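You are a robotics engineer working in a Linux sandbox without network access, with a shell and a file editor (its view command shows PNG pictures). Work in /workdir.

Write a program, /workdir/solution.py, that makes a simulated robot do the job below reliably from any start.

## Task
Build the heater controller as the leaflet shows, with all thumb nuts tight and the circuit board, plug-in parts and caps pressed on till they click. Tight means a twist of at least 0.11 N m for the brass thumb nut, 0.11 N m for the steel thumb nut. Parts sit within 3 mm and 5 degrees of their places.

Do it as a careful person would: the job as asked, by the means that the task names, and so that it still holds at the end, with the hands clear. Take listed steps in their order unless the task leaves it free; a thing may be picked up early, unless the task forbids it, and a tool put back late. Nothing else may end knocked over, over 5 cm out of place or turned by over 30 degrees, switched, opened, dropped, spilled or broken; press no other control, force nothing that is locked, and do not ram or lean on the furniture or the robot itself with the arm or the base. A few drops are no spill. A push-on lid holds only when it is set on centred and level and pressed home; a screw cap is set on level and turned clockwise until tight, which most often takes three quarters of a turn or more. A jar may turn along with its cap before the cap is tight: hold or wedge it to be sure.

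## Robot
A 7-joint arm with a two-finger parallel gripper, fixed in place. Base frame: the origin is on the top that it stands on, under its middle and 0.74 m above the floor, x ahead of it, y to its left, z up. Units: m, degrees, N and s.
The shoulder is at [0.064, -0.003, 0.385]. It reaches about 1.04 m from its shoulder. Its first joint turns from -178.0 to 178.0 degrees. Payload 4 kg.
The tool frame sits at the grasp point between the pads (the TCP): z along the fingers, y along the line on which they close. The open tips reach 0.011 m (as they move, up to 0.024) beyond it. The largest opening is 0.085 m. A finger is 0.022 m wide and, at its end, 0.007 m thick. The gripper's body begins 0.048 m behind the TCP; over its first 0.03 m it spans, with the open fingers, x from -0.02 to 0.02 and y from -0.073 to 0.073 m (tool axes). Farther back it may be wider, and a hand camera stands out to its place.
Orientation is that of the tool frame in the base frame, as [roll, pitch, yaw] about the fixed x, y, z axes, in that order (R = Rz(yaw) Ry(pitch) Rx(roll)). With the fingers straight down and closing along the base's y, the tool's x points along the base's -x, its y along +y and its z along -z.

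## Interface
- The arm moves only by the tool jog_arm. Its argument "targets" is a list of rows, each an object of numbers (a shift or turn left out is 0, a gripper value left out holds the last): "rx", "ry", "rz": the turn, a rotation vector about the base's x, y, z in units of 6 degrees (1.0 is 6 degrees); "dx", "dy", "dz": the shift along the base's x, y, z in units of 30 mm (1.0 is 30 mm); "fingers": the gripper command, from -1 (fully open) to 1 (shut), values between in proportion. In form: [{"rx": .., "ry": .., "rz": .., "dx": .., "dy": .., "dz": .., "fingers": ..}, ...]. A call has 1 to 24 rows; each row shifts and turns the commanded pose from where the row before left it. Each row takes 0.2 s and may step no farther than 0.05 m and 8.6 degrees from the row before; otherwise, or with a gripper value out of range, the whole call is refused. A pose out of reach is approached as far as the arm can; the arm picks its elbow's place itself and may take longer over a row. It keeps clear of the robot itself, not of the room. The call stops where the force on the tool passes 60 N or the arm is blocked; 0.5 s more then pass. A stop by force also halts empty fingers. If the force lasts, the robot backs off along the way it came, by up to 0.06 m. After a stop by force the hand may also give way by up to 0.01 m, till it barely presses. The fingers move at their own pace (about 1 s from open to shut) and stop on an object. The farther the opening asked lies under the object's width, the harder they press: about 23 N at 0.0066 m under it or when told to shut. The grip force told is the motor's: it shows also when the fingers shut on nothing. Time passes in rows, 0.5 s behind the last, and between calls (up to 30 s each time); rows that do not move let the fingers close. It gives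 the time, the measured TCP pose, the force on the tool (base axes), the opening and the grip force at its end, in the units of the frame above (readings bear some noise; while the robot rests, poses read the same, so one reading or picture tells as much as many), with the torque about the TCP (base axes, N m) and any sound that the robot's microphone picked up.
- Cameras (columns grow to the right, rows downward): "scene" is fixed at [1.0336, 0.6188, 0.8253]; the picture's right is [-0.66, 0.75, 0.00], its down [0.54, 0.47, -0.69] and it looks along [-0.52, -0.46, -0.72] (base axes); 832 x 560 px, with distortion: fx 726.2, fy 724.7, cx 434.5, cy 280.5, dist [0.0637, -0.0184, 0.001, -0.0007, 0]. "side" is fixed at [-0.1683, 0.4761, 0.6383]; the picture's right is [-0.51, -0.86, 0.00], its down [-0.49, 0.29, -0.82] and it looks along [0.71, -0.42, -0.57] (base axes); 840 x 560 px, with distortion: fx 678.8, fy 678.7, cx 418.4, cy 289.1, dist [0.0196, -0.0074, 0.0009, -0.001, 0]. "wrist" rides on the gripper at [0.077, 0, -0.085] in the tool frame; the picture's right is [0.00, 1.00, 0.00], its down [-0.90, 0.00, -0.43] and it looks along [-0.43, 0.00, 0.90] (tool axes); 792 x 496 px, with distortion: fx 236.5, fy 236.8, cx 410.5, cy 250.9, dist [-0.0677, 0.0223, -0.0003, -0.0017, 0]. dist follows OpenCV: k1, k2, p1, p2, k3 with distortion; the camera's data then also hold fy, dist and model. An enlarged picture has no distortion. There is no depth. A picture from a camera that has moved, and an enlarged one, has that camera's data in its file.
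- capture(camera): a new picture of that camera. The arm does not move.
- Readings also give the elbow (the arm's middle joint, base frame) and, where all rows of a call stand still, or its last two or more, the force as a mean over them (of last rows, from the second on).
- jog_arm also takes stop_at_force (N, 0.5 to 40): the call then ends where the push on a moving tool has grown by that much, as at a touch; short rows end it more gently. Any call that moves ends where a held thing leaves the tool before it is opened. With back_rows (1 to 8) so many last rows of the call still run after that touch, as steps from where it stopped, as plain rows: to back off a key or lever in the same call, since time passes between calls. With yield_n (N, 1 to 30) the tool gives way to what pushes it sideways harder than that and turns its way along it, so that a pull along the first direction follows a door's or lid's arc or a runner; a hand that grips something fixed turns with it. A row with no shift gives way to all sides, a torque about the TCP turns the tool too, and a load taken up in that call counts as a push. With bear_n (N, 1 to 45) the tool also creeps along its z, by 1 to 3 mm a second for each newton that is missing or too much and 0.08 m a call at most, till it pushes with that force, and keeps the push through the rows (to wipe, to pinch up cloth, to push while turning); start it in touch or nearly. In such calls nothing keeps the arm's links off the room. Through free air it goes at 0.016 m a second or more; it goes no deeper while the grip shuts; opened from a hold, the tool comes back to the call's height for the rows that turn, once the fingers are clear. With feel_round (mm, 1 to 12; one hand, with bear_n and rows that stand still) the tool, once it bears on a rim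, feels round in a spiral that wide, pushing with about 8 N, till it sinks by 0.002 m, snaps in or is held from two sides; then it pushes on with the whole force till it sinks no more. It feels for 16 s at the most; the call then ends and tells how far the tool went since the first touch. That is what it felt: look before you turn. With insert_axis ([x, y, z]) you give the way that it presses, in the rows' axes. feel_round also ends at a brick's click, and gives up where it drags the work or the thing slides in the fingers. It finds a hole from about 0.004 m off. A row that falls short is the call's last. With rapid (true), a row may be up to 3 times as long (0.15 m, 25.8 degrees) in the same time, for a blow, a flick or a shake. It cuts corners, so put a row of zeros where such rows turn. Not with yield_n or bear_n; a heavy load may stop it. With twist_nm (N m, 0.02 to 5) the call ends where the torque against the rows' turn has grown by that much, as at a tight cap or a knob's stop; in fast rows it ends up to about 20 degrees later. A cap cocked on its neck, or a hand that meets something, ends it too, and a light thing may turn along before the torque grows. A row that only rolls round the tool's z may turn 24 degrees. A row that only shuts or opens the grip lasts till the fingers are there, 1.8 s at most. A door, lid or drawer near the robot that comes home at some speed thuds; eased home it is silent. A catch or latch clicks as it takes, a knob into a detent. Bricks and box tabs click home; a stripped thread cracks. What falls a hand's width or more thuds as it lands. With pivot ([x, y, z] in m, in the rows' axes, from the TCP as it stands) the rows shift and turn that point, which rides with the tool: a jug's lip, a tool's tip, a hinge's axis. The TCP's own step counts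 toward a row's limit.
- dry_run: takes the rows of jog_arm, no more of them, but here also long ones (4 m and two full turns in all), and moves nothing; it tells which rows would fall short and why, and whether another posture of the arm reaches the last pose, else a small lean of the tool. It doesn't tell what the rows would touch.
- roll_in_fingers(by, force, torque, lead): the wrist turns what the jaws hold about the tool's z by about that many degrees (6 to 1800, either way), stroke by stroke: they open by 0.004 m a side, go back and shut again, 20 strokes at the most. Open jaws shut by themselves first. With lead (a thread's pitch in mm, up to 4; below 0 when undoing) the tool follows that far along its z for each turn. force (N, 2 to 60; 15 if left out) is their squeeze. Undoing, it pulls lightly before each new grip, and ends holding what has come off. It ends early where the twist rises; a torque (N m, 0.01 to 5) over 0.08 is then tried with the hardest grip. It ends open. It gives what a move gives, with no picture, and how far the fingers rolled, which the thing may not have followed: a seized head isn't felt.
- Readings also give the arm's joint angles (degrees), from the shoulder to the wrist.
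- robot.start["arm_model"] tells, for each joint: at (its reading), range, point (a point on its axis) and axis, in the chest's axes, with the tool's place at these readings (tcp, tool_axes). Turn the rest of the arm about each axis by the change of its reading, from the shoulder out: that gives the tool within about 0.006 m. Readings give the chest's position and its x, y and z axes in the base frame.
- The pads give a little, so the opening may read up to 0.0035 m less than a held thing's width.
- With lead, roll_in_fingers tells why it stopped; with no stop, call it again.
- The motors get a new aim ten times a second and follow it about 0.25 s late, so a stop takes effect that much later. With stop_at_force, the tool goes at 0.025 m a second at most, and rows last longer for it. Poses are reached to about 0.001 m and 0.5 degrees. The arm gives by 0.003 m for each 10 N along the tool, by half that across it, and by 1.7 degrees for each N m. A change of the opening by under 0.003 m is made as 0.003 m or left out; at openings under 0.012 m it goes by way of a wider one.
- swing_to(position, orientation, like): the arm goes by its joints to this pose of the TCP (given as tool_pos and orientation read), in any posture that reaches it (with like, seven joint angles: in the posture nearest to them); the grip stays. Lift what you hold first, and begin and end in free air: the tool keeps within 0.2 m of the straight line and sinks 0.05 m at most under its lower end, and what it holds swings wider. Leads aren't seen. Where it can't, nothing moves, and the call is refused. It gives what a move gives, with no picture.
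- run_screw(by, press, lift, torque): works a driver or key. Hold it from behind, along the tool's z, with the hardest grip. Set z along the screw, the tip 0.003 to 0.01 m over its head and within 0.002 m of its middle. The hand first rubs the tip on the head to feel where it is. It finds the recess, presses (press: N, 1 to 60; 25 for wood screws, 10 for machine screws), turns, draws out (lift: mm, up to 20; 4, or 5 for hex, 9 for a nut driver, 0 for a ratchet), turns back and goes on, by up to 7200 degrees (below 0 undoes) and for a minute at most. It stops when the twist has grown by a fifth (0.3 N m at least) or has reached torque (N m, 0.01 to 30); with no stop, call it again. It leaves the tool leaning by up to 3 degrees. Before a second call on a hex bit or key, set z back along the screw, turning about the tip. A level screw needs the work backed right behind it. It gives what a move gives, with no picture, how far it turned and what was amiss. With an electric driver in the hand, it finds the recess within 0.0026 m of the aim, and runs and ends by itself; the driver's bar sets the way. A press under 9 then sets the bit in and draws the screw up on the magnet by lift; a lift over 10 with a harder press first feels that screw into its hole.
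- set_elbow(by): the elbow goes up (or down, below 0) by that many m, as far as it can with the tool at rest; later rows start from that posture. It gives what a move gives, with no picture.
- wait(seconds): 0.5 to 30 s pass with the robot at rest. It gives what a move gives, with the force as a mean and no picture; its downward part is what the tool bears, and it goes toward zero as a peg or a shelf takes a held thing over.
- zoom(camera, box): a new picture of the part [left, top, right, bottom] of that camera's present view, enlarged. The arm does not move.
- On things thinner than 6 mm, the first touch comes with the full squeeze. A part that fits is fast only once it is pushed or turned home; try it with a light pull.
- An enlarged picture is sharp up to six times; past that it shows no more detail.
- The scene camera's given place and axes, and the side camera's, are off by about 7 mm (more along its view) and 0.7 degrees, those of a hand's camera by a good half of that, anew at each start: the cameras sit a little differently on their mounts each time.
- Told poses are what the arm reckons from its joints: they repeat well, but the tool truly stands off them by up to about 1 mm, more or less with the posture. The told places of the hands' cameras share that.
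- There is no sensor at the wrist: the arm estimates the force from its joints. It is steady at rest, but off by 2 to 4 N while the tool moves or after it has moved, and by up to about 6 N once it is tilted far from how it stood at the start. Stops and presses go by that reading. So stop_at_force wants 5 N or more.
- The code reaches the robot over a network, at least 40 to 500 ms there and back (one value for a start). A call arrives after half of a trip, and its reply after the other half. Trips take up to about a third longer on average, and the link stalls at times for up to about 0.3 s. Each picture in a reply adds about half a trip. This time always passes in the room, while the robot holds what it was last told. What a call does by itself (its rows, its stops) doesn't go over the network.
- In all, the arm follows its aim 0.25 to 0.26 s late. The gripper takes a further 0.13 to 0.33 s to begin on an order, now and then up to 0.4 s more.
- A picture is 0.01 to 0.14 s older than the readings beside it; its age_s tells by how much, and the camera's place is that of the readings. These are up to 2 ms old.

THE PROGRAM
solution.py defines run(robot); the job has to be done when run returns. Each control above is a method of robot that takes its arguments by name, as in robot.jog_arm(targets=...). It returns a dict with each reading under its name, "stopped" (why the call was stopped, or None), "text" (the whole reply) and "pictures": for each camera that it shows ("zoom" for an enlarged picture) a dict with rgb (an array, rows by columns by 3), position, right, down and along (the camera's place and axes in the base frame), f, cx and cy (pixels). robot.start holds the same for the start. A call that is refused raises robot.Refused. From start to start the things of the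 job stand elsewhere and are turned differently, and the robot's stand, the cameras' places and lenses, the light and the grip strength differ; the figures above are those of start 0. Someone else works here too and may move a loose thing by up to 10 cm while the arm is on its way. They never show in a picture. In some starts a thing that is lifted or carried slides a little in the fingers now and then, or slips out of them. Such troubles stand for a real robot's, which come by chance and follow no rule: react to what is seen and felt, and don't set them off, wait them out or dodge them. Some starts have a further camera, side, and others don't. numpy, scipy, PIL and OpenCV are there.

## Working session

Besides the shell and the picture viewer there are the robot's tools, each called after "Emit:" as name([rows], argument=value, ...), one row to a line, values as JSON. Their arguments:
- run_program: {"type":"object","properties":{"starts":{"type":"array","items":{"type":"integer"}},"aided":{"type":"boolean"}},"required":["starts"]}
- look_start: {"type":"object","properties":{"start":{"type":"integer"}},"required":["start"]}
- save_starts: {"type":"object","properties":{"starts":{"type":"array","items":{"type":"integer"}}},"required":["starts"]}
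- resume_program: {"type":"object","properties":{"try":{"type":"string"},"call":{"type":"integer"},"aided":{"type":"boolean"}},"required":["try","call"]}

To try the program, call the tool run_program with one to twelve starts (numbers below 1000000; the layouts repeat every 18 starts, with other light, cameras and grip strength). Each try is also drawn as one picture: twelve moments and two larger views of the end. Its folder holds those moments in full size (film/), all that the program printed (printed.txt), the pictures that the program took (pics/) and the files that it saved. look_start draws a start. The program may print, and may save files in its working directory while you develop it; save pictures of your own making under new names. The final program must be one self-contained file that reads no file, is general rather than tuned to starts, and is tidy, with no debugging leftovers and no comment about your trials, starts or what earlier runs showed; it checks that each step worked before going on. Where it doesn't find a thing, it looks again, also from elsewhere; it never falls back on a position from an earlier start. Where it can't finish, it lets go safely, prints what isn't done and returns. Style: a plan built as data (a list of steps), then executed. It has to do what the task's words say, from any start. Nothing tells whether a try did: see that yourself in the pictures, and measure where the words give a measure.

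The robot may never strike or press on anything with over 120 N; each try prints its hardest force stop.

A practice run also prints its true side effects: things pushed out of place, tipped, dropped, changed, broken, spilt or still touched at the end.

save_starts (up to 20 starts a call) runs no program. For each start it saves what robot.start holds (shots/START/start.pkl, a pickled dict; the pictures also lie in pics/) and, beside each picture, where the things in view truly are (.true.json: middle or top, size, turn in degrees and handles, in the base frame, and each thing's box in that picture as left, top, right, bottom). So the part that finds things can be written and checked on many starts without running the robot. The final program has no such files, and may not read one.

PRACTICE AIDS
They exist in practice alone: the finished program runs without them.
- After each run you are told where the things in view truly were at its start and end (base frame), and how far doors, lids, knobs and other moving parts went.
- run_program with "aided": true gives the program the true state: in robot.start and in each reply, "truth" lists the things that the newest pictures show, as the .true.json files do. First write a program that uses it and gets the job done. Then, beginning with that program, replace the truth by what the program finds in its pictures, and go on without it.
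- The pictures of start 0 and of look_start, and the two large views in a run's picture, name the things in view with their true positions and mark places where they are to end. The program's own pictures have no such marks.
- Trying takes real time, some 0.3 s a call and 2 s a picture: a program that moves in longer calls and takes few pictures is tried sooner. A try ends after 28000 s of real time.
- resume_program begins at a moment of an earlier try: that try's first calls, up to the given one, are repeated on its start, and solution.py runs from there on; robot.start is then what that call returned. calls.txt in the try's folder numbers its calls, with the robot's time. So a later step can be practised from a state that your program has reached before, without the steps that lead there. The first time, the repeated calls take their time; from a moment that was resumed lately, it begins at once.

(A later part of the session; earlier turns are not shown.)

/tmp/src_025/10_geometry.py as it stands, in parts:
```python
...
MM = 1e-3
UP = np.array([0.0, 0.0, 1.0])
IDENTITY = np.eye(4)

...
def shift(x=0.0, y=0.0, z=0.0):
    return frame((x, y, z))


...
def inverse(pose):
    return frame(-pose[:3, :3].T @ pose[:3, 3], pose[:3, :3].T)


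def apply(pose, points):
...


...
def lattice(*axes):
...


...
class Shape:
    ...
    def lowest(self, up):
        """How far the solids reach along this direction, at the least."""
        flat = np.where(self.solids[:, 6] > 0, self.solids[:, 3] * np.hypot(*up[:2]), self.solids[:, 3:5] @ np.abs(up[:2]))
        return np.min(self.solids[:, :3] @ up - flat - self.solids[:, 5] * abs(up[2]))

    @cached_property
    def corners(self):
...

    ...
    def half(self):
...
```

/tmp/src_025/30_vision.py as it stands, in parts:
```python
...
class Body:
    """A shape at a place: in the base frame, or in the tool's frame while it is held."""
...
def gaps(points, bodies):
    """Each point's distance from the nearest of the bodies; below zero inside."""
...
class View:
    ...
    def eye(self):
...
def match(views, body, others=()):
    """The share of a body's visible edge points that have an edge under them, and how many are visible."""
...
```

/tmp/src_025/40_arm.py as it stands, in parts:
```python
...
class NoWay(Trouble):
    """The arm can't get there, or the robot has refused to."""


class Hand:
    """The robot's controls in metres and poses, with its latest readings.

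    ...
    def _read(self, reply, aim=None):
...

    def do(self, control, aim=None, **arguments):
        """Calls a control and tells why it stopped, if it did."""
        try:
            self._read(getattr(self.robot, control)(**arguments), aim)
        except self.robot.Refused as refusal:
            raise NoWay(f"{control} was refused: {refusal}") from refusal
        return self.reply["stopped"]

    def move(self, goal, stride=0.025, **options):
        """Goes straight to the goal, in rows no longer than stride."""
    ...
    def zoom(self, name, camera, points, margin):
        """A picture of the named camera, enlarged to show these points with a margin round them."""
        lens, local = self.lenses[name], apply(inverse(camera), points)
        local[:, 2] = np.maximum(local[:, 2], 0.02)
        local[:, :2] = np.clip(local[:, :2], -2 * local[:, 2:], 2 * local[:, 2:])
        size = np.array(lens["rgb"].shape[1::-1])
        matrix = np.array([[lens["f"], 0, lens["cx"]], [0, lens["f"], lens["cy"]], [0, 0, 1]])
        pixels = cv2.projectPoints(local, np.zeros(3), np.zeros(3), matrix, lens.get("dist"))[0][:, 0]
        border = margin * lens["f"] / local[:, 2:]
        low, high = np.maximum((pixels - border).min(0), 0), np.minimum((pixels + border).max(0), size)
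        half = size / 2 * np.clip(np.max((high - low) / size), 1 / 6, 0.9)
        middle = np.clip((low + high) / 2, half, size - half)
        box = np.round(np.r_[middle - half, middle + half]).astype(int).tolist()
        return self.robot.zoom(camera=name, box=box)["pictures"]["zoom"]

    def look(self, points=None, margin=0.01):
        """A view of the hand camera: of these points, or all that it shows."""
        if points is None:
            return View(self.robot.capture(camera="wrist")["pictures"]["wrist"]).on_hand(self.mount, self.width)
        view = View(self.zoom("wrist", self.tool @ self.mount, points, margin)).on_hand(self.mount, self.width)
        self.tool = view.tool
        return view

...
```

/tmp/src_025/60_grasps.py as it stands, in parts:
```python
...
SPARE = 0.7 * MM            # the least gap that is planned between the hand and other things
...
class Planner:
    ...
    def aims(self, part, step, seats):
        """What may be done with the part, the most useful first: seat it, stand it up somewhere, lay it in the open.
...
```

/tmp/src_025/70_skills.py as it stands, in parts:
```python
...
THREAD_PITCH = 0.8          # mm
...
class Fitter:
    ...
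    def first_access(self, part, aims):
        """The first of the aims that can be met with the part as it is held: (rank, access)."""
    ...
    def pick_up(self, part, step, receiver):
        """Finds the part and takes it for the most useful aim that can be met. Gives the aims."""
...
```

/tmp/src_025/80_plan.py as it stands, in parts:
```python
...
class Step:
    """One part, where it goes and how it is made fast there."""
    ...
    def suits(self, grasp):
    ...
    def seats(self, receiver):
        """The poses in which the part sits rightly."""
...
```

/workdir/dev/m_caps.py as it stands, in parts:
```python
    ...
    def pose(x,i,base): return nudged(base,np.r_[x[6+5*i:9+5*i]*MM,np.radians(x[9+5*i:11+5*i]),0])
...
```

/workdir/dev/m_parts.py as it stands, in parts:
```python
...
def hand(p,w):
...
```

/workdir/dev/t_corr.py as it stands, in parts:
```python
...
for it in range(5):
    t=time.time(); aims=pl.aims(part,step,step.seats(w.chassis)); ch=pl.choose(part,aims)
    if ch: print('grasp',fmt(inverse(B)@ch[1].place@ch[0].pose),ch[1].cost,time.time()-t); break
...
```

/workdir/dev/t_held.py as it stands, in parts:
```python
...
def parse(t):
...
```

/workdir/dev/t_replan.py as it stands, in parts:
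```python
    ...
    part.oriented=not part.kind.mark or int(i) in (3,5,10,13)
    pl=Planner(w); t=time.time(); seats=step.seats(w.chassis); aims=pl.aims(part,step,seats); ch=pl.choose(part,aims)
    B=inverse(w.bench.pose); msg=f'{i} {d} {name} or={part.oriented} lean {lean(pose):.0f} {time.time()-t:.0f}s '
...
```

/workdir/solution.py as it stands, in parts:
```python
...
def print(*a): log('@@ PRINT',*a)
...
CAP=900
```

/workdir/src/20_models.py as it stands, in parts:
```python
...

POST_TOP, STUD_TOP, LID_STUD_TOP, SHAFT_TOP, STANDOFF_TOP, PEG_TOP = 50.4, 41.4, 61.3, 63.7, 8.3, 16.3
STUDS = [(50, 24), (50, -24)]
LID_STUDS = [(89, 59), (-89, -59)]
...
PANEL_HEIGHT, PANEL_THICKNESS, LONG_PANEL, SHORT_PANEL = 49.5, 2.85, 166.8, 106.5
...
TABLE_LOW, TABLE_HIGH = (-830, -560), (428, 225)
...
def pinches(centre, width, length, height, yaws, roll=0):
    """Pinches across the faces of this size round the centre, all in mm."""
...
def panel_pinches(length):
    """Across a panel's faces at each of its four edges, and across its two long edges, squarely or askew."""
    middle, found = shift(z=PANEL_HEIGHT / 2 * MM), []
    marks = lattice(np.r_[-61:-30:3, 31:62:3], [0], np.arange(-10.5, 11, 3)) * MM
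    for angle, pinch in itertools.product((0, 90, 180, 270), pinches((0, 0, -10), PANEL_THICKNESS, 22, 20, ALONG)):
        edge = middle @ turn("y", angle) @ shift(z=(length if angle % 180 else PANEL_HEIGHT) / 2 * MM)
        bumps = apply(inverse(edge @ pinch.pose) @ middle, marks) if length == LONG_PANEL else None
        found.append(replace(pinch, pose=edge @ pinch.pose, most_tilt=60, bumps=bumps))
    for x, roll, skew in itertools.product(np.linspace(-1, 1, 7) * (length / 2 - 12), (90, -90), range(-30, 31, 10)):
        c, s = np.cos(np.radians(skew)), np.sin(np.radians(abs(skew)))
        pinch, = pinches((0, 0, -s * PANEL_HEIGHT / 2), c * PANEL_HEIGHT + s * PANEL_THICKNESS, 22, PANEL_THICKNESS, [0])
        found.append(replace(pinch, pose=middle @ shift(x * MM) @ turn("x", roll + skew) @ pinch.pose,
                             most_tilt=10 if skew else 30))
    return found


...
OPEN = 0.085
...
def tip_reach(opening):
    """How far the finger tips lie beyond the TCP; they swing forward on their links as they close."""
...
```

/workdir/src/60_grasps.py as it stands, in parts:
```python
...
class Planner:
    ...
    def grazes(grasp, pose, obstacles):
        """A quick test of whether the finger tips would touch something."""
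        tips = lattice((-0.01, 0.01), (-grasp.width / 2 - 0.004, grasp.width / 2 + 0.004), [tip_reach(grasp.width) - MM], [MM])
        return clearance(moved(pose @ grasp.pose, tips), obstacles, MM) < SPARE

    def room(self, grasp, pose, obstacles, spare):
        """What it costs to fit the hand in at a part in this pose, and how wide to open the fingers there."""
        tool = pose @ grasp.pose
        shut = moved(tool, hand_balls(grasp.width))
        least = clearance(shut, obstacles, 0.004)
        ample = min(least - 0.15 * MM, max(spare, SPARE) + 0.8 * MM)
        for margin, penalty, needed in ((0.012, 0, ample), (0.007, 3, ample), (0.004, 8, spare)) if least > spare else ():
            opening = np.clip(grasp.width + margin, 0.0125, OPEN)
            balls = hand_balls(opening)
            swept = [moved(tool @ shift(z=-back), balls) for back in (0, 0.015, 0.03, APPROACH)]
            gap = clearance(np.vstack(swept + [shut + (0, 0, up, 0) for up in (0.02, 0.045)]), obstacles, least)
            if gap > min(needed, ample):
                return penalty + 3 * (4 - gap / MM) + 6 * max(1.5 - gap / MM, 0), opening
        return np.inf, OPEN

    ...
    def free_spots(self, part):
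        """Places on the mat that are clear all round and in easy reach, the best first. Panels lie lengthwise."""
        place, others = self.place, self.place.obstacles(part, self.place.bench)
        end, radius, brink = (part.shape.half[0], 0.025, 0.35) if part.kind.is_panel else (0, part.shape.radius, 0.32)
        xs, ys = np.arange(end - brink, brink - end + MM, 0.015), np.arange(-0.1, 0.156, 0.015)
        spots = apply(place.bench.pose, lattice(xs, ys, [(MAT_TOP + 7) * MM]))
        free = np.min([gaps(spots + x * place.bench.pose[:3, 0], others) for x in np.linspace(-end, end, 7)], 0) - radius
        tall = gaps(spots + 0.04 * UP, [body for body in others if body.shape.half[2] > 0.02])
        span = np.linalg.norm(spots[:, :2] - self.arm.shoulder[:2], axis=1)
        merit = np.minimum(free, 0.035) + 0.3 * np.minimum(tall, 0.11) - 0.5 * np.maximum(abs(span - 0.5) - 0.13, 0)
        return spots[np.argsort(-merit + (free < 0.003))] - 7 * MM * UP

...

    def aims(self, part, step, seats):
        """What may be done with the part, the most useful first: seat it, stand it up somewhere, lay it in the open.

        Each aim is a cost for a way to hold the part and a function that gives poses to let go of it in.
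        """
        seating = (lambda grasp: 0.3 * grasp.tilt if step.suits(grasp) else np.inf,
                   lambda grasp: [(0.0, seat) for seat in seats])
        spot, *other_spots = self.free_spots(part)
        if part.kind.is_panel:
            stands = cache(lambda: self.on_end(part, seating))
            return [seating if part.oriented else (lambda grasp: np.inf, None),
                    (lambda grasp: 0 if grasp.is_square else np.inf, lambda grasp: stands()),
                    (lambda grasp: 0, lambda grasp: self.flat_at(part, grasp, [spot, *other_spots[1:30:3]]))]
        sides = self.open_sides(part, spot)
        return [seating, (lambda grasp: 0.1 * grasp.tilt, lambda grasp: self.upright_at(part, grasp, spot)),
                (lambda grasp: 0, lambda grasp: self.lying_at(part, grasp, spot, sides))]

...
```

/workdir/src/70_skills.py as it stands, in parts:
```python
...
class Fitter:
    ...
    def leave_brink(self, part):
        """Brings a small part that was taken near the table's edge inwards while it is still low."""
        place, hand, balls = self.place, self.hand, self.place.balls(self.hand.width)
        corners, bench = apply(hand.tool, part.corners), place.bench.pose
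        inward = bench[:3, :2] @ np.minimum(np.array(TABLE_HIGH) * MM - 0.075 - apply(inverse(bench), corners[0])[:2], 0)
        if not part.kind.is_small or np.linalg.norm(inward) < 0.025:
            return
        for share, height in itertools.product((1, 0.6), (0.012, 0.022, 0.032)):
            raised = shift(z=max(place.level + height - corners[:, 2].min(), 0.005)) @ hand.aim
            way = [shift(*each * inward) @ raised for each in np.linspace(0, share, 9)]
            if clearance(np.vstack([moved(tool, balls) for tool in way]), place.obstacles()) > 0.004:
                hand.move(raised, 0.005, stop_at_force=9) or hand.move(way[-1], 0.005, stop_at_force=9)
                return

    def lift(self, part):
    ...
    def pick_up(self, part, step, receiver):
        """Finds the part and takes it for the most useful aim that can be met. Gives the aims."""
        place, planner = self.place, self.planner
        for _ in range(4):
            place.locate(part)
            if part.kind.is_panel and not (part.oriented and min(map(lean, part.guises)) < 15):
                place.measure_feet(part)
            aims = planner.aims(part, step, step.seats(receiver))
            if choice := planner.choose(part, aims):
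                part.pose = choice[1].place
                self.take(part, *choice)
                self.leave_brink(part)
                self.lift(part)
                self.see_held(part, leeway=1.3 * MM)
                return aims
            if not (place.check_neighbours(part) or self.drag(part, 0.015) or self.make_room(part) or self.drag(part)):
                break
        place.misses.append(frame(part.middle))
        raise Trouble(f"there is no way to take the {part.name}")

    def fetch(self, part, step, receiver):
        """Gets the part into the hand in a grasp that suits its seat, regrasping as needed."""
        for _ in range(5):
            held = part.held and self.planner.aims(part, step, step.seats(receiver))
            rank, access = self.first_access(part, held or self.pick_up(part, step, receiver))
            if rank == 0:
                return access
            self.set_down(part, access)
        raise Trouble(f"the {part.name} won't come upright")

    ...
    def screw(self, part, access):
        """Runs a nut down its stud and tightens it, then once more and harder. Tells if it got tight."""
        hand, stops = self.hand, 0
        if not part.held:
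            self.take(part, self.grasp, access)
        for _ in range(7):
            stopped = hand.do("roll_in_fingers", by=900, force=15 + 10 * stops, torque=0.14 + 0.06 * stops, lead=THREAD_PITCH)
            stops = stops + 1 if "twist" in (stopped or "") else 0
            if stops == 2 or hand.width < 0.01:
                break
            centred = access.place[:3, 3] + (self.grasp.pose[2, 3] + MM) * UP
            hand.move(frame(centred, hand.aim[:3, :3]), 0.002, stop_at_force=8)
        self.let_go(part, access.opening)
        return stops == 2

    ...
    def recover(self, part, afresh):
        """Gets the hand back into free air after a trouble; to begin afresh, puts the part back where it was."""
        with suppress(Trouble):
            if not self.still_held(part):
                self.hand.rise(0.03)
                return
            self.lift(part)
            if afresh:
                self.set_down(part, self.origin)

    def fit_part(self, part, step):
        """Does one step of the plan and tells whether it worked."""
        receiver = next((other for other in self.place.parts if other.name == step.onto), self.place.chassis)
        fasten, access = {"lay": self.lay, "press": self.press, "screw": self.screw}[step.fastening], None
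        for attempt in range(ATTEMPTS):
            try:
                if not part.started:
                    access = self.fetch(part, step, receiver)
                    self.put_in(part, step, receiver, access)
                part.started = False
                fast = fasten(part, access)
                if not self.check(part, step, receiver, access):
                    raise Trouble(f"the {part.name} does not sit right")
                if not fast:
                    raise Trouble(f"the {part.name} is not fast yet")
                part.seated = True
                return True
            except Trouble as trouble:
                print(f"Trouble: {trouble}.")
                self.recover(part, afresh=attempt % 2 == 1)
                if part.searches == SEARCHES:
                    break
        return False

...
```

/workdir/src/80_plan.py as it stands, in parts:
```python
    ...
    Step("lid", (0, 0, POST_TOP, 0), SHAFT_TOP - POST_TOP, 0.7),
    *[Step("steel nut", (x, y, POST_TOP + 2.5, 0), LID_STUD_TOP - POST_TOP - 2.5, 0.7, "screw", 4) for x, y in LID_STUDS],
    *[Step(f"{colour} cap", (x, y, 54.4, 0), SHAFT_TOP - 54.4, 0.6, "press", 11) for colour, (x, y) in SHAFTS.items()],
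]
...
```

```bash
cd /workdir
./build.sh; awk 'length>120{print FILENAME": "FNR": "length}' src/*.py; python3 - <<'E'
import ast,re,collections
src=open('solution.py').read(); t=ast.parse(src)
names=collections.Counter(re.findall(r'[A-Za-z_]\w*',src))
defs=set()
for n in ast.walk(t):
    if isinstance(n,(ast.FunctionDef,ast.ClassDef)): defs.add(n.name)
    if isinstance(n,ast.Name) and isinstance(n.ctx,ast.Store): defs.add(n.id)
    if isinstance(n,ast.Attribute) and isinstance(n.ctx,ast.Store): defs.add(n.attr)
    if isinstance(n,ast.alias): defs.add(n.asname or n.name)
print('once:',[d for d in defs if names[d]==1])
for f in ast.walk(t):
    if isinstance(f,ast.FunctionDef):
        st={n.id for n in ast.walk(f) if isinstance(n,ast.Name) and isinstance(n.ctx,ast.Store)}|{a.arg for a in f.args.args}
        ld={n.id for n in ast.walk(f) if isinstance(n,ast.Name) and isinstance(n.ctx,ast.Load)}
        u=st-ld-{'_','self'}
        if u: print(f.name,u)
import builtins
top={n for n in defs}|set(dir(builtins))|{a.arg for f in ast.walk(t) if isinstance(f,(ast.FunctionDef,ast.Lambda)) for a in f.args.args+f.args.kwonlyargs+[x for x in (f.args.vararg,f.args.kwarg) if x]}|{h.name for h in ast.walk(t) if isinstance(h,ast.ExceptHandler)}
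print('undefined',{n.id for n in ast.walk(t) if isinstance(n,ast.Name) and n.id not in top})
E
wc -l solution.py; sed -n '111,300p' src/30_vision.py
```

```text
src/10_geometry.py: 187: 123
src/20_models.py: 197: 121
src/30_vision.py: 251: 121
src/60_grasps.py: 92: 127
src/60_grasps.py: 101: 122
src/60_grasps.py: 154: 121
src/70_skills.py: 45: 121
src/70_skills.py: 295: 126
src/80_plan.py: 40: 122
once: []
undefined set()
2387 solution.py

    def nearest_edges(self, pixels, normals, reach):
        """How far along each normal the picture has an edge, and whether it has one."""
        offsets = np.arange(-reach - 2, reach + 3, dtype=float)
        lines = pixels[:, None] + offsets[:, None] * normals[:, None]
        sideways = 1.5 * normals[:, None, ::-1] * (-1, 1)
        left, middle, right = (self.sample(self.image, lines + k * sideways) for k in (-1, 0, 1))
        profile = (left + middle + right) / 3
        strength = np.linalg.norm(profile[:, 2:] - profile[:, :-2], axis=2) / 2
        askew = np.linalg.norm(right - left, axis=2)[:, 2:-2] / 3
        before, here, after = strength[:, :-2], strength[:, 1:-1], strength[:, 2:]
        peak = (here > before) & (here >= after) & (here > 2.2) & (here > 1.3 * askew)
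        offsets = offsets[2:-2] + 0.5 * (before - after) / np.where(peak, before - 2 * here + after, -1e3)
        merit = np.where(peak, np.sqrt(here) * np.exp(-2 * (offsets / reach) ** 2), 0)
        best = np.arange(len(pixels)), merit.argmax(1)
        return offsets[best], merit[best] > 0

    def evidence(self, slack):
        """For each way that an edge may run, how well one shows within slack pixels of each pixel."""
        if slack not in self._evidence:
            dx, dy = (cv2.Sobel(self.image, cv2.CV_32F, *order, scale=1 / 8) for order in ((1, 0), (0, 1)))
            xx, yy, xy = (dx * dx).sum(2), (dy * dy).sum(2), (dx * dy).sum(2)
            disc = cv2.getStructuringElement(cv2.MORPH_ELLIPSE, (2 * (slack // 2) + 1,) * 2)
            maps = []
            for angle in np.arange(self.WAYS) * np.pi / self.WAYS:
                c, s = float(np.cos(angle)), float(np.sin(angle))
                across = np.maximum(c * c * xx + 2 * c * s * xy + s * s * yy, 0)
                strength = np.sqrt(across) - 1.7 * np.sqrt(np.maximum(xx + yy - across, 0))
                level = cv2.dilate(np.clip((strength - 1.2) / 4, 0, 1), disc)
                maps.append(cv2.GaussianBlur(level, (0, 0), max(0.5, slack / 3)))
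            self._evidence[slack] = np.uint8(255 * np.array(maps) * np.pad(np.ones(self.size[::-1] - 2), 1))
        return self._evidence[slack]


def spread(sideways, upward, tilt, twist):
    """How far a pose may be off (mm, mm, degrees, degrees), as a sigma for each of its six ways."""
    return np.r_[np.array([sideways, sideways, upward]) * MM, np.radians([tilt, tilt, twist])]


def search(views, shape, poses, shifts, slack, others=(), held=False, points=110):
    """Tries each pose at each shift. Gives (score, pose) with each pose's best shift, the best first."""
    results = []
    for pose in poses:
        total, count = np.zeros(len(shifts)), 0
        for view in views:
            body = Body(shape, pose, held)
            places, _, normals = view.edges(body, others, stride=max(1, len(shape.edges) // (2 * points)))
            local = np.float32((places - view.eye) @ view.camera[:3, :3]).T[:, None]
            steps = np.float32((shifts @ view.tool[:3, :3].T if held else shifts) @ view.camera[:3, :3]).T[:, :, None]
            x, y, depth = local + steps
            u, v = (np.clip(np.int32(view.f * each / depth + float(centre + 0.5)), 0, size - 1)
                    for each, centre, size in zip((x, y), view.centre, view.size))
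            ways = np.round(np.arctan2(normals[:, 1], normals[:, 0]) * View.WAYS / np.pi).astype(int) % View.WAYS
            maps = view.evidence(int(np.clip(2 * round(slack * view.scale(body.placed(view)[:3, 3]) / 2), 2, 12)))
            total += maps.take((ways * view.size[1] + v) * view.size[0] + u).sum(1) / 255
            count += len(places)
        results.append((total.max() / (count + 12 * len(views)), shift(*shifts[total.argmax()]) @ pose))
    return sorted(results, key=lambda result: -result[0])


def grid(radius, step, heights=(0.0,)):
    line = np.arange(-round(radius / step), round(radius / step) + 1) * step
    return lattice(line, line, heights)


def edge_equations(view, body, others, reach):
    """Each seen edge point's miss in pixels, and its gradient against a shift of the point."""
    points, pixels, normals = view.edges(body, others)
    if not len(points):
        return points, points, np.zeros(0), 0
    offsets, found = view.nearest_edges(pixels, normals, reach)
    local = (points - view.eye) @ view.camera[:3, :3]
    slope = np.column_stack([normals, -np.sum(normals * local[:, :2], 1) / local[:, 2]]) * view.f / local[:, 2:]
    return points[found], (slope @ view.camera[:3, :3].T)[found], offsets[found], len(points)


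def lever(points, gradients, pose, outer):
    """Gradients against a nudge of pose, whose outer frame stands at outer."""
    return np.hstack([gradients @ outer[:3, :3], np.cross(points - (outer @ pose)[:3, 3], gradients) @ outer[:3, :3]])


def solve(rows, misses, drift, sigma, width):
    """A robust least-squares step that also pulls back towards the first guess."""
    step, prior = np.zeros(len(sigma)), 1.5 ** 2 / sigma ** 2
    for _ in range(5):
        weights = 1 / (1 + ((misses - rows @ step) / width) ** 2)
        step = np.linalg.solve(rows.T @ (rows * weights[:, None]) + np.diag(prior),
                               rows.T @ (weights * misses) - prior * drift)
    return step


def match(views, body, others=()):
    """The share of a body's visible edge points that have an edge under them, and how many are visible."""
    hits = total = 0
    for view in views:
        _, _, misses, count = edge_equations(view, body, others, 3)
        allowed = np.clip(0.3 * MM * view.scale(body.placed(view)[:3, 3]), 1.0, 2.5)
        hits, total = hits + np.sum(np.abs(misses) < allowed), total + count
    return hits / (total + 8), total


def fit(views, body, sigma, others=(), reaches=(10, 8, 6, 4, 3, 3), anchor=None):
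    """Moves the body's pose onto the edges in the pictures and tells how well it matches."""
    anchor = body.pose if anchor is None else anchor
    for reach in reaches:
        rows, misses = [], []
        for view in views:
            points, gradients, miss, _ = edge_equations(view, body, others, reach)
            rows.append(lever(points, gradients, body.pose, view.tool if body.held else np.eye(4)))
            misses.append(miss)
        step = solve(np.vstack(rows), np.concatenate(misses), difference(body.pose, anchor), sigma, reach / 4)
        body.pose = nudged(body.pose, step)
    return match(views, body, others)[0]


def sight_chassis(views, chassis, reach):
    """Where the chassis shows to cameras whose places are not yet well known: (score, pose)."""
    turned = [chassis.pose @ turn("z", more) for more in np.arange(-2.5, 3)]
    seen = Body(chassis.shape, search(views, chassis.shape, turned, grid(reach, 0.0015), 0.002, points=200)[0][1])
    fit(views, seen, spread(3, 3, 1, 1))
    return fit(views, seen, spread(10, 10, 1, 1), reaches=(4, 3, 3)), seen.pose


def calibrate(views, finger_views, chassis, seen):
    """Finds how the hand camera really sits, from the chassis as each view has seen it and from the pads."""
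    anchor = chassis.pose

    def disagreement(step):
        correction, pose = nudged(MOUNT, step[:6]) @ inverse(MOUNT), nudged(anchor, step[6:])
        misses = [difference(view.tool @ correction @ inverse(view.tool) @ each, pose) / spread(0.3, 0.6, 0.3, 0.1)
                  for view, each in zip(views, seen)]
        return np.concatenate(misses + [step / np.r_[spread(4, 4, 0.5, 0.5), spread(20, 2, 0.15, 5)]])

    step = least_squares(disagreement, np.zeros(12), x_scale=1e-3, loss="soft_l1").x
    mount, chassis.pose = nudged(MOUNT, step[:6]), nudged(anchor, step[6:])
    sigma = np.r_[spread(4, 4, 0.5, 0.5), spread(20, 2, 0.03, 5), np.tile(spread(0.04, 0.04, 0.01, 0.01), len(views))]
    slips = np.zeros((len(views), 6))
    for round_, reach in enumerate((8, 8, 6, 6, 6, 4, 3, 3)):
        if round_ == 3:
            depths = np.arange(-6, 6, 0.25) * MM
            depth = max(depths, key=lambda z: match(finger_views, Body(finger_views[0].hand.shape, shift(z=z), True))[0])
            mount, chassis.pose = shift(z=-depth) @ mount, shift(z=depth) @ chassis.pose
        rows, misses = [], []
        for index, view in enumerate(views + finger_views):
            on_chassis = index < len(views)
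            view.camera = (nudged(view.tool, slips[index]) if on_chassis else view.tool) @ mount
            points, gradients, miss, _ = edge_equations(view, chassis if on_chassis else view.hand, (), reach)
            row = np.zeros((len(miss), len(sigma)))
            row[:, :6] = -lever(points, gradients, mount, view.tool)
            if on_chassis:
                row[:, 6:12] = lever(points, gradients, chassis.pose, np.eye(4))
                row[:, 12 + 6 * index:18 + 6 * index] = -lever(points, gradients, view.tool, np.eye(4))
            rows.append(row)
            misses.append(miss)
        drift = np.r_[difference(mount, MOUNT), difference(chassis.pose, anchor), slips.ravel()]
        step = solve(np.vstack(rows), np.concatenate(misses), drift, sigma, reach / 4)
        mount, chassis.pose = nudged(mount, step[:6]), nudged(chassis.pose, step[6:12])
        slips += step[12:].reshape(-1, 6)
    for view in views + finger_views:
        view.camera = view.tool @ mount
    return mount


def find_chassis(view):
    """Looks for a grey plate on the yellowish mat, then tests the chassis' edges there: (score, pose)."""
    cell, height, shape = 5 * MM, (MAT_THICKNESS - MAT_TOP) * MM, chassis_shape()
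    xs, ys = np.meshgrid(np.arange(-0.5, 1.0, cell), np.arange(-1.0, 1.0, cell))
    pixels = view.project(np.dstack([xs, ys, np.full_like(xs, height)]))
    logs = np.log(view.sample(view.rgb, pixels).astype(np.float32) + 10)
    yellowness = np.clip((logs[..., 0] + logs[..., 1]) / 2 - logs[..., 2], -0.2, 0.45)
    x, y = np.meshgrid(*[np.arange(-30, 31) * cell] * 2)
    yaws, responses = np.arange(0, 180, 5), []
    for c, s in zip(np.cos(np.radians(yaws)), np.sin(np.radians(yaws))):
        outside = np.maximum(np.abs(c * x + s * y) - 0.095, np.abs(c * y - s * x) - 0.065)
        plate, ring = outside < 0, (outside > 0) & (outside < 0.03)
        responses.append(cv2.filter2D(yellowness, -1, ring / ring.sum() - plate / plate.sum()))
    responses = np.array(responses) * (view.inside(pixels, 30) & (np.hypot(xs, ys) < 0.8))
    poses = []
    for _ in range(5):
        k, row, column = np.unravel_index(responses.argmax(), responses.shape)
        responses[:, max(row - 16, 0):row + 16, max(column - 16, 0):column + 16] = 0
        poses += [shift(xs[row, column], ys[row, column], height) @ turn("z", yaws[k] + flip + more)
                  for flip in (0, 180) for more in (-10, -5, 0, 5, 10)]
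    results = [(0.0, poses[0])]
    for _, pose in search([view], shape, poses, grid(0.018, 0.003), 0.004, points=200)[:6]:
        body = Body(shape, pose)
        fit([view], body, spread(10, 8, 0.7, 4), reaches=(5, 4, 3, 3))
        score, count = match([view], body)
        results.append((score * min(1.0, count / 400), body.pose))
    return max(results, key=lambda result: result[0])
```

```bash
cd /workdir; sed -n '20,46p;70,91p;125,172p' src/35_finder.py
```

```text
class TopView:
    """Pictures laid flat at some height (mm) over the mat, to pick out the spots where a part may lie."""
    CELL, CORNER = 1.5 * MM, np.array([-0.45, -0.33])

    def __init__(self, views, bench, gains, height):
        self.views, self.bench, self.height = views, bench, (MAT_TOP + height) * MM
        axes = (np.arange(low, (high + 5) * MM, self.CELL) for low, high in zip(self.CORNER, TABLE_HIGH))
        xs, ys = np.meshgrid(*axes)
        self.points = apply(bench, np.dstack([xs, ys, np.full_like(xs, self.height)]))
        self.images, self.free = [], []
        for view in views:
            pixels = view.project(self.points)
            blurred = cv2.GaussianBlur(view.rgb, (0, 0), max(0.5, 0.4 * self.CELL * view.f / view.eye[2]))
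            self.images.append(np.float32(view.sample(blurred, pixels) * gains))
            self.free.append(np.uint8(view.inside(pixels)))
            self._cover(view, self.free[-1], view.hand)

    def _cover(self, view, free, body, floor=-np.inf):
        eye = apply(inverse(self.bench), view.eye)
        for corners in apply(inverse(self.bench) @ body.placed(view), body.shape.corners).reshape(-1, 8, 3):
            if corners[:, 2].min() < eye[2] and corners[:, 2].max() > floor:
                flat = eye + (corners - eye) * (eye[2] - self.height) / np.maximum(eye[2] - corners[:, 2:], 0.02)
                hull = cv2.convexHull(np.int32(np.round((flat[:, :2] - self.CORNER) / self.CELL)))
                cv2.fillConvexPoly(free, hull, 0)
                cv2.polylines(free, [hull], True, 0, 2)

        return spots

    @staticmethod
    def roundness(image, free, radius):
        """How much the edges round each cell run all ways, as they do round a small thing."""
        grey = np.log(image.mean(2) + 0.05)
        dx, dy = cv2.Sobel(grey, -1, 1, 0), cv2.Sobel(grey, -1, 0, 1)
        weight = cv2.erode(free, np.ones((3, 3))) / (dx * dx + dy * dy + 0.1)
        xx, yy, xy = (cv2.blur(each * weight, (2 * radius + 1,) * 2) for each in (dx * dx, dy * dy, dx * dy))
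        return 2 * (xx + yy - np.hypot(xx - yy, 2 * xy))


def distinct(rotations, symmetry, degrees):
    """The rotations without those that give a part of this symmetry nearly the same look as an earlier one."""
    kept, limit = [], np.cos(np.radians(degrees))
    for rotation in rotations:
        if kept:
            x, _, z = np.einsum("nij,ij->jn", np.array(kept)[:, :3, :3], rotation[:3, :3])
            if np.any((z > limit) & ((symmetry == 0) | ((np.abs(x) if symmetry == 2 else x) > limit))):
                continue
        kept.append(rotation)
    return kept
def best_fit(views, kind, poses, reach, others, tries):
    """Shifts each pose by up to reach onto the edges and fits the likeliest ones: (score, pose)."""
    slack = max(reach / 6, 0.1 * kind.shape.radius if kind.is_small else 0.003)
    results = [(0.0, poses[0])]
    for _, pose in search(views, kind.shape, poses, grid(reach, slack * 0.7), slack, others, points=70)[:tries]:
        body = Body(kind.shape, pose)
        results.append((refine(views, body, spread(3, 3, 8, 8), others, 2 * slack), body.pose))
    return max(results, key=lambda result: result[0])


def refine(views, body, sigma, others, miss):
    """Fits a body that may be off by miss."""
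    first = np.clip(miss * max(view.scale(body.placed(view)[:3, 3]) for view in views), 4, 24)
    return fit(views, body, sigma, others, np.round(np.geomspace(first, 3, 7)).astype(int))


def recognise(views, kind, spot, levels, others, thorough=True):
    """Finds how a part of this kind lies near the spot, on one of these levels: (score, pose)."""
    eye = min((view.eye for view in views), key=lambda eye: np.linalg.norm(eye[:2] - spot[:2]))
    step, reach = np.clip(0.17 / kind.shape.radius, 3, 15), 0.006 + 0.3 * kind.shape.radius
    rests = distinct([turn("z", yaw) @ turn(*rest) for rest in kind.rests for yaw in np.arange(0, 360, step)],
                     kind.symmetry, step / 2)
    poses = [standing_at(kind, rotation, spot, level, eye) for level in levels for rotation in rests]
    score, pose = best_fit(views, kind, poses, reach, others, 5)
    if thorough and score < (0.75 if kind.is_small else 0.6):
        middle = apply(pose, kind.shape.middle)
        for level in {min(levels), max(levels)}:
            poses = [standing_at(kind, rotation, middle, level, eye) for rotation in tumbled(kind)]
            other = best_fit(views, kind, poses, 0.006 if kind.is_small else reach, others, 10)
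            score, pose = max((score, pose), other, key=lambda result: result[0])
    return score, pose


def find_panels(views, kind, chassis, others):
    """Scans the mat for panels of this kind's length that stand in their feet: (score, pose), the best first."""
    stood, found, results = kind.shape.joined(feet_shape(kind.shape)), [], []
    for x, y, yaw in itertools.product(np.arange(-300, 301, 60), np.arange(-160, 161, 54), (0, 90)):
        pose = chassis @ shift(x * MM, y * MM, MAT_TOP * MM) @ turn("z", yaw)
        near = sorted(views, key=lambda view: np.linalg.norm(view.eye - pose[:3, 3]))[:3]
        found += search(near, stood, [pose], grid(0.03, 0.0025) @ chassis[:3, :3].T, 0.003, points=90)
    for _, pose in sorted(found, key=lambda result: -result[0])[:14]:
        along = lattice(np.arange(-70, 70, 2), (-2, -1, 0, 1, 2), [0]) * MM @ pose[:3, :3].T
        leaning = [pose @ turn("x", angle) for angle in (-2, 0, 2)]
        body = Body(stood, search(views, stood, leaning, along, 0.001, others)[0][1])
        if all(apart(body.pose, other)[0] > 0.01 for _, other in results):
            results.append((refine(views, body, spread(3, 0.5, 2, 2), others, 0.001), body.pose))
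    return sorted(results, key=lambda result: -result[0])
```

```bash
cd /workdir; python3 - <<'E'
def sub(f,a,b,n=1):
    s=open(f).read(); assert s.count(a)==n,(f,a,s.count(a)); open(f,'w').write(s.replace(a,b))
Y='src/10_geometry.py'; M='src/20_models.py'; V='src/30_vision.py'; A='src/40_arm.py'; B='src/50_bench.py'; G='src/60_grasps.py'; K='src/70_skills.py'; P='src/80_plan.py'
sub(Y,'''        flat = np.where(self.solids[:, 6] > 0, self.solids[:, 3] * np.hypot(*up[:2]), self.solids[:, 3:5] @ np.abs(up[:2]))
        return np.min(self.solids[:, :3] @ up - flat - self.solids[:, 5] * abs(up[2]))
''','''        half = self.solids[:, 3:6]
        flat = np.where(self.solids[:, 6] > 0, half[:, 0] * np.hypot(*up[:2]), half[:, :2] @ np.abs(up[:2]))
        return np.min(self.solids[:, :3] @ up - flat - half[:, 2] * abs(up[2]))
''')
sub(M,'''        pinch, = pinches((0, 0, -s * PANEL_HEIGHT / 2), c * PANEL_HEIGHT + s * PANEL_THICKNESS, 22, PANEL_THICKNESS, [0])
''','''        width = c * PANEL_HEIGHT + s * PANEL_THICKNESS
        pinch, = pinches((0, 0, -s * PANEL_HEIGHT / 2), width, 22, PANEL_THICKNESS, [0])
''')
sub(V,'''            depths = np.arange(-6, 6, 0.25) * MM
            depth = max(depths, key=lambda z: match(finger_views, Body(finger_views[0].hand.shape, shift(z=z), True))[0])
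''','''            depths, fingers = np.arange(-6, 6, 0.25) * MM, finger_views[0].hand.shape
            depth = max(depths, key=lambda z: match(finger_views, Body(fingers, shift(z=z), True))[0])
''')
sub(V,'np.eye(4)','IDENTITY',3)
sub(G,'''        tips = lattice((-0.01, 0.01), (-grasp.width / 2 - 0.004, grasp.width / 2 + 0.004), [tip_reach(grasp.width) - MM], [MM])
''','''        aside = grasp.width / 2 + 0.004
        tips = lattice((-0.01, 0.01), (-aside, aside), [tip_reach(grasp.width) - MM], [MM])
''')
sub(G,'''        ample = min(least - 0.15 * MM, max(spare, SPARE) + 0.8 * MM)
        for margin, penalty, needed in ((0.012, 0, ample), (0.007, 3, ample), (0.004, 8, spare)) if least > spare else ():
''','''        if least <= spare:
            return np.inf, OPEN
        ample = min(least - 0.15 * MM, max(spare, SPARE) + 0.8 * MM)
        for margin, penalty, needed in ((0.012, 0, ample), (0.007, 3, ample), (0.004, 8, spare)):
''')
sub(G,'''        free = np.min([gaps(spots + x * place.bench.pose[:3, 0], others) for x in np.linspace(-end, end, 7)], 0) - radius
''','''        along = np.outer(np.linspace(-end, end, 7), place.bench.pose[:3, 0])
        free = np.min([gaps(spots + step, others) for step in along], 0) - radius
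''')
sub(K,'''        corners, bench = apply(hand.tool, part.corners), place.bench.pose
        inward = bench[:3, :2] @ np.minimum(np.array(TABLE_HIGH) * MM - 0.075 - apply(inverse(bench), corners[0])[:2], 0)
''','''        corners, bench = apply(hand.tool, part.corners), place.bench.pose
        margins = np.array(TABLE_HIGH) * MM - apply(inverse(bench), corners.mean(0))[:2]
        inward = bench[:3, :2] @ np.minimum(margins - 0.075, 0)
''')
sub(K,'''                hand.move(raised, 0.005, stop_at_force=9) or hand.move(way[-1], 0.005, stop_at_force=9)
                return
''','''                if not hand.move(raised, 0.005, stop_at_force=9):
                    hand.move(way[-1], 0.005, stop_at_force=9)
                return
''')
sub(K,'''            stopped = hand.do("roll_in_fingers", by=900, force=15 + 10 * stops, torque=0.14 + 0.06 * stops, lead=THREAD_PITCH)
''','''            force, torque = 15 + 10 * stops, 0.14 + 0.06 * stops
            stopped = hand.do("roll_in_fingers", by=900, force=force, torque=torque, lead=THREAD_PITCH)
''')
sub(K,'''            held = part.held and self.planner.aims(part, step, step.seats(receiver))
            rank, access = self.first_access(part, held or self.pick_up(part, step, receiver))
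''','''            aims = self.planner.aims(part, step, receiver) if part.held else self.pick_up(part, step, receiver)
            rank, access = self.first_access(part, aims)
''')
sub(K,'aims = planner.aims(part, step, step.seats(receiver))','aims = planner.aims(part, step, receiver)')
sub(G,'    def aims(self, part, step, seats):','    def aims(self, part, step, receiver):')
sub(G,'''        seating = (lambda grasp: 0.3 * grasp.tilt if step.suits(grasp) else np.inf,
                   lambda grasp: [(0.0, seat) for seat in seats])
''','''        seats = [(0.0, seat) for seat in step.seats(receiver)]
        seating = (lambda grasp: 0.3 * grasp.tilt if step.suits(grasp) else np.inf, lambda grasp: seats)
''')
sub(P,'''    *[Step("steel nut", (x, y, POST_TOP + 2.5, 0), LID_STUD_TOP - POST_TOP - 2.5, 0.7, "screw", 4) for x, y in LID_STUDS],
''','''    *[Step("steel nut", (x, y, LID_TOP, 0), LID_STUD_TOP - LID_TOP, 0.7, "screw", 4) for x, y in LID_STUDS],
''')
sub(M,'''POST_TOP, STUD_TOP, LID_STUD_TOP, SHAFT_TOP, STANDOFF_TOP, PEG_TOP = 50.4, 41.4, 61.3, 63.7, 8.3, 16.3
''','''POST_TOP, LID_TOP, STUD_TOP, LID_STUD_TOP, SHAFT_TOP, STANDOFF_TOP, PEG_TOP = 50.4, 52.9, 41.4, 61.3, 63.7, 8.3, 16.3
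''')
sub(A,'''    """The arm can't get there, or the robot has refused to."""
''','''    """The arm can't get there, or the robot has refused to."""


SETBACKS = (Trouble, ValueError, cv2.error)     # a picture that shows too little may break a fit
''')
sub(A,'''    def do(self, control, aim=None, **arguments):
        """Calls a control and tells why it stopped, if it did."""
        try:
            self._read(getattr(self.robot, control)(**arguments), aim)
        except self.robot.Refused as refusal:
            raise NoWay(f"{control} was refused: {refusal}") from refusal
        return self.reply["stopped"]
''','''    def call(self, control, **arguments):
        try:
            return getattr(self.robot, control)(**arguments)
        except self.robot.Refused as refusal:
            raise NoWay(f"{control} was refused: {refusal}") from refusal

    def do(self, control, aim=None, **arguments):
        """Calls a control that moves and tells why it stopped, if it did."""
        self._read(self.call(control, **arguments), aim)
        return self.reply["stopped"]
''')
sub(A,'self.robot.zoom(camera=name, box=box)','self.call("zoom", camera=name, box=box)')
sub(A,'self.robot.capture(camera="wrist")','self.call("capture", camera="wrist")')
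sub(K,'''            except Trouble as trouble:''','''            except SETBACKS as trouble:''')
sub(K,'with suppress(Trouble):','with suppress(*SETBACKS):',3)
sub(P,'''    except Trouble as trouble:''','''    except SETBACKS as trouble:''')
E
sed -i 's/aims(part,step,step.seats(w.chassis))/aims(part,step,w.chassis)/; s/pl.aims(part,step,seats)/pl.aims(part,step,w.chassis)/' dev/t_*.py
./build.sh; awk 'length>120{print FILENAME": "FNR": "length}' src/*.py; grep -n -i "run 0\|start [0-9]\|debug\|TODO\|trial" solution.py; export OMP_NUM_THREADS=1; python3 dev/t_replan.py 0 | cut -c1-200; cp -r src /tmp/src_026
```

```text
0 018_start0 silver panel or=False lean 96 9s w 50 cost 211 tool [-136.9 -7.6 28.3 | -173.8 -1.5 10.6] -> rank 1 cost 194 place [-134.4 -45.7 76.5 | 85.2 -87.9 -85.3] tool [-159.0 -35.7 150.1 | 178.6 
```

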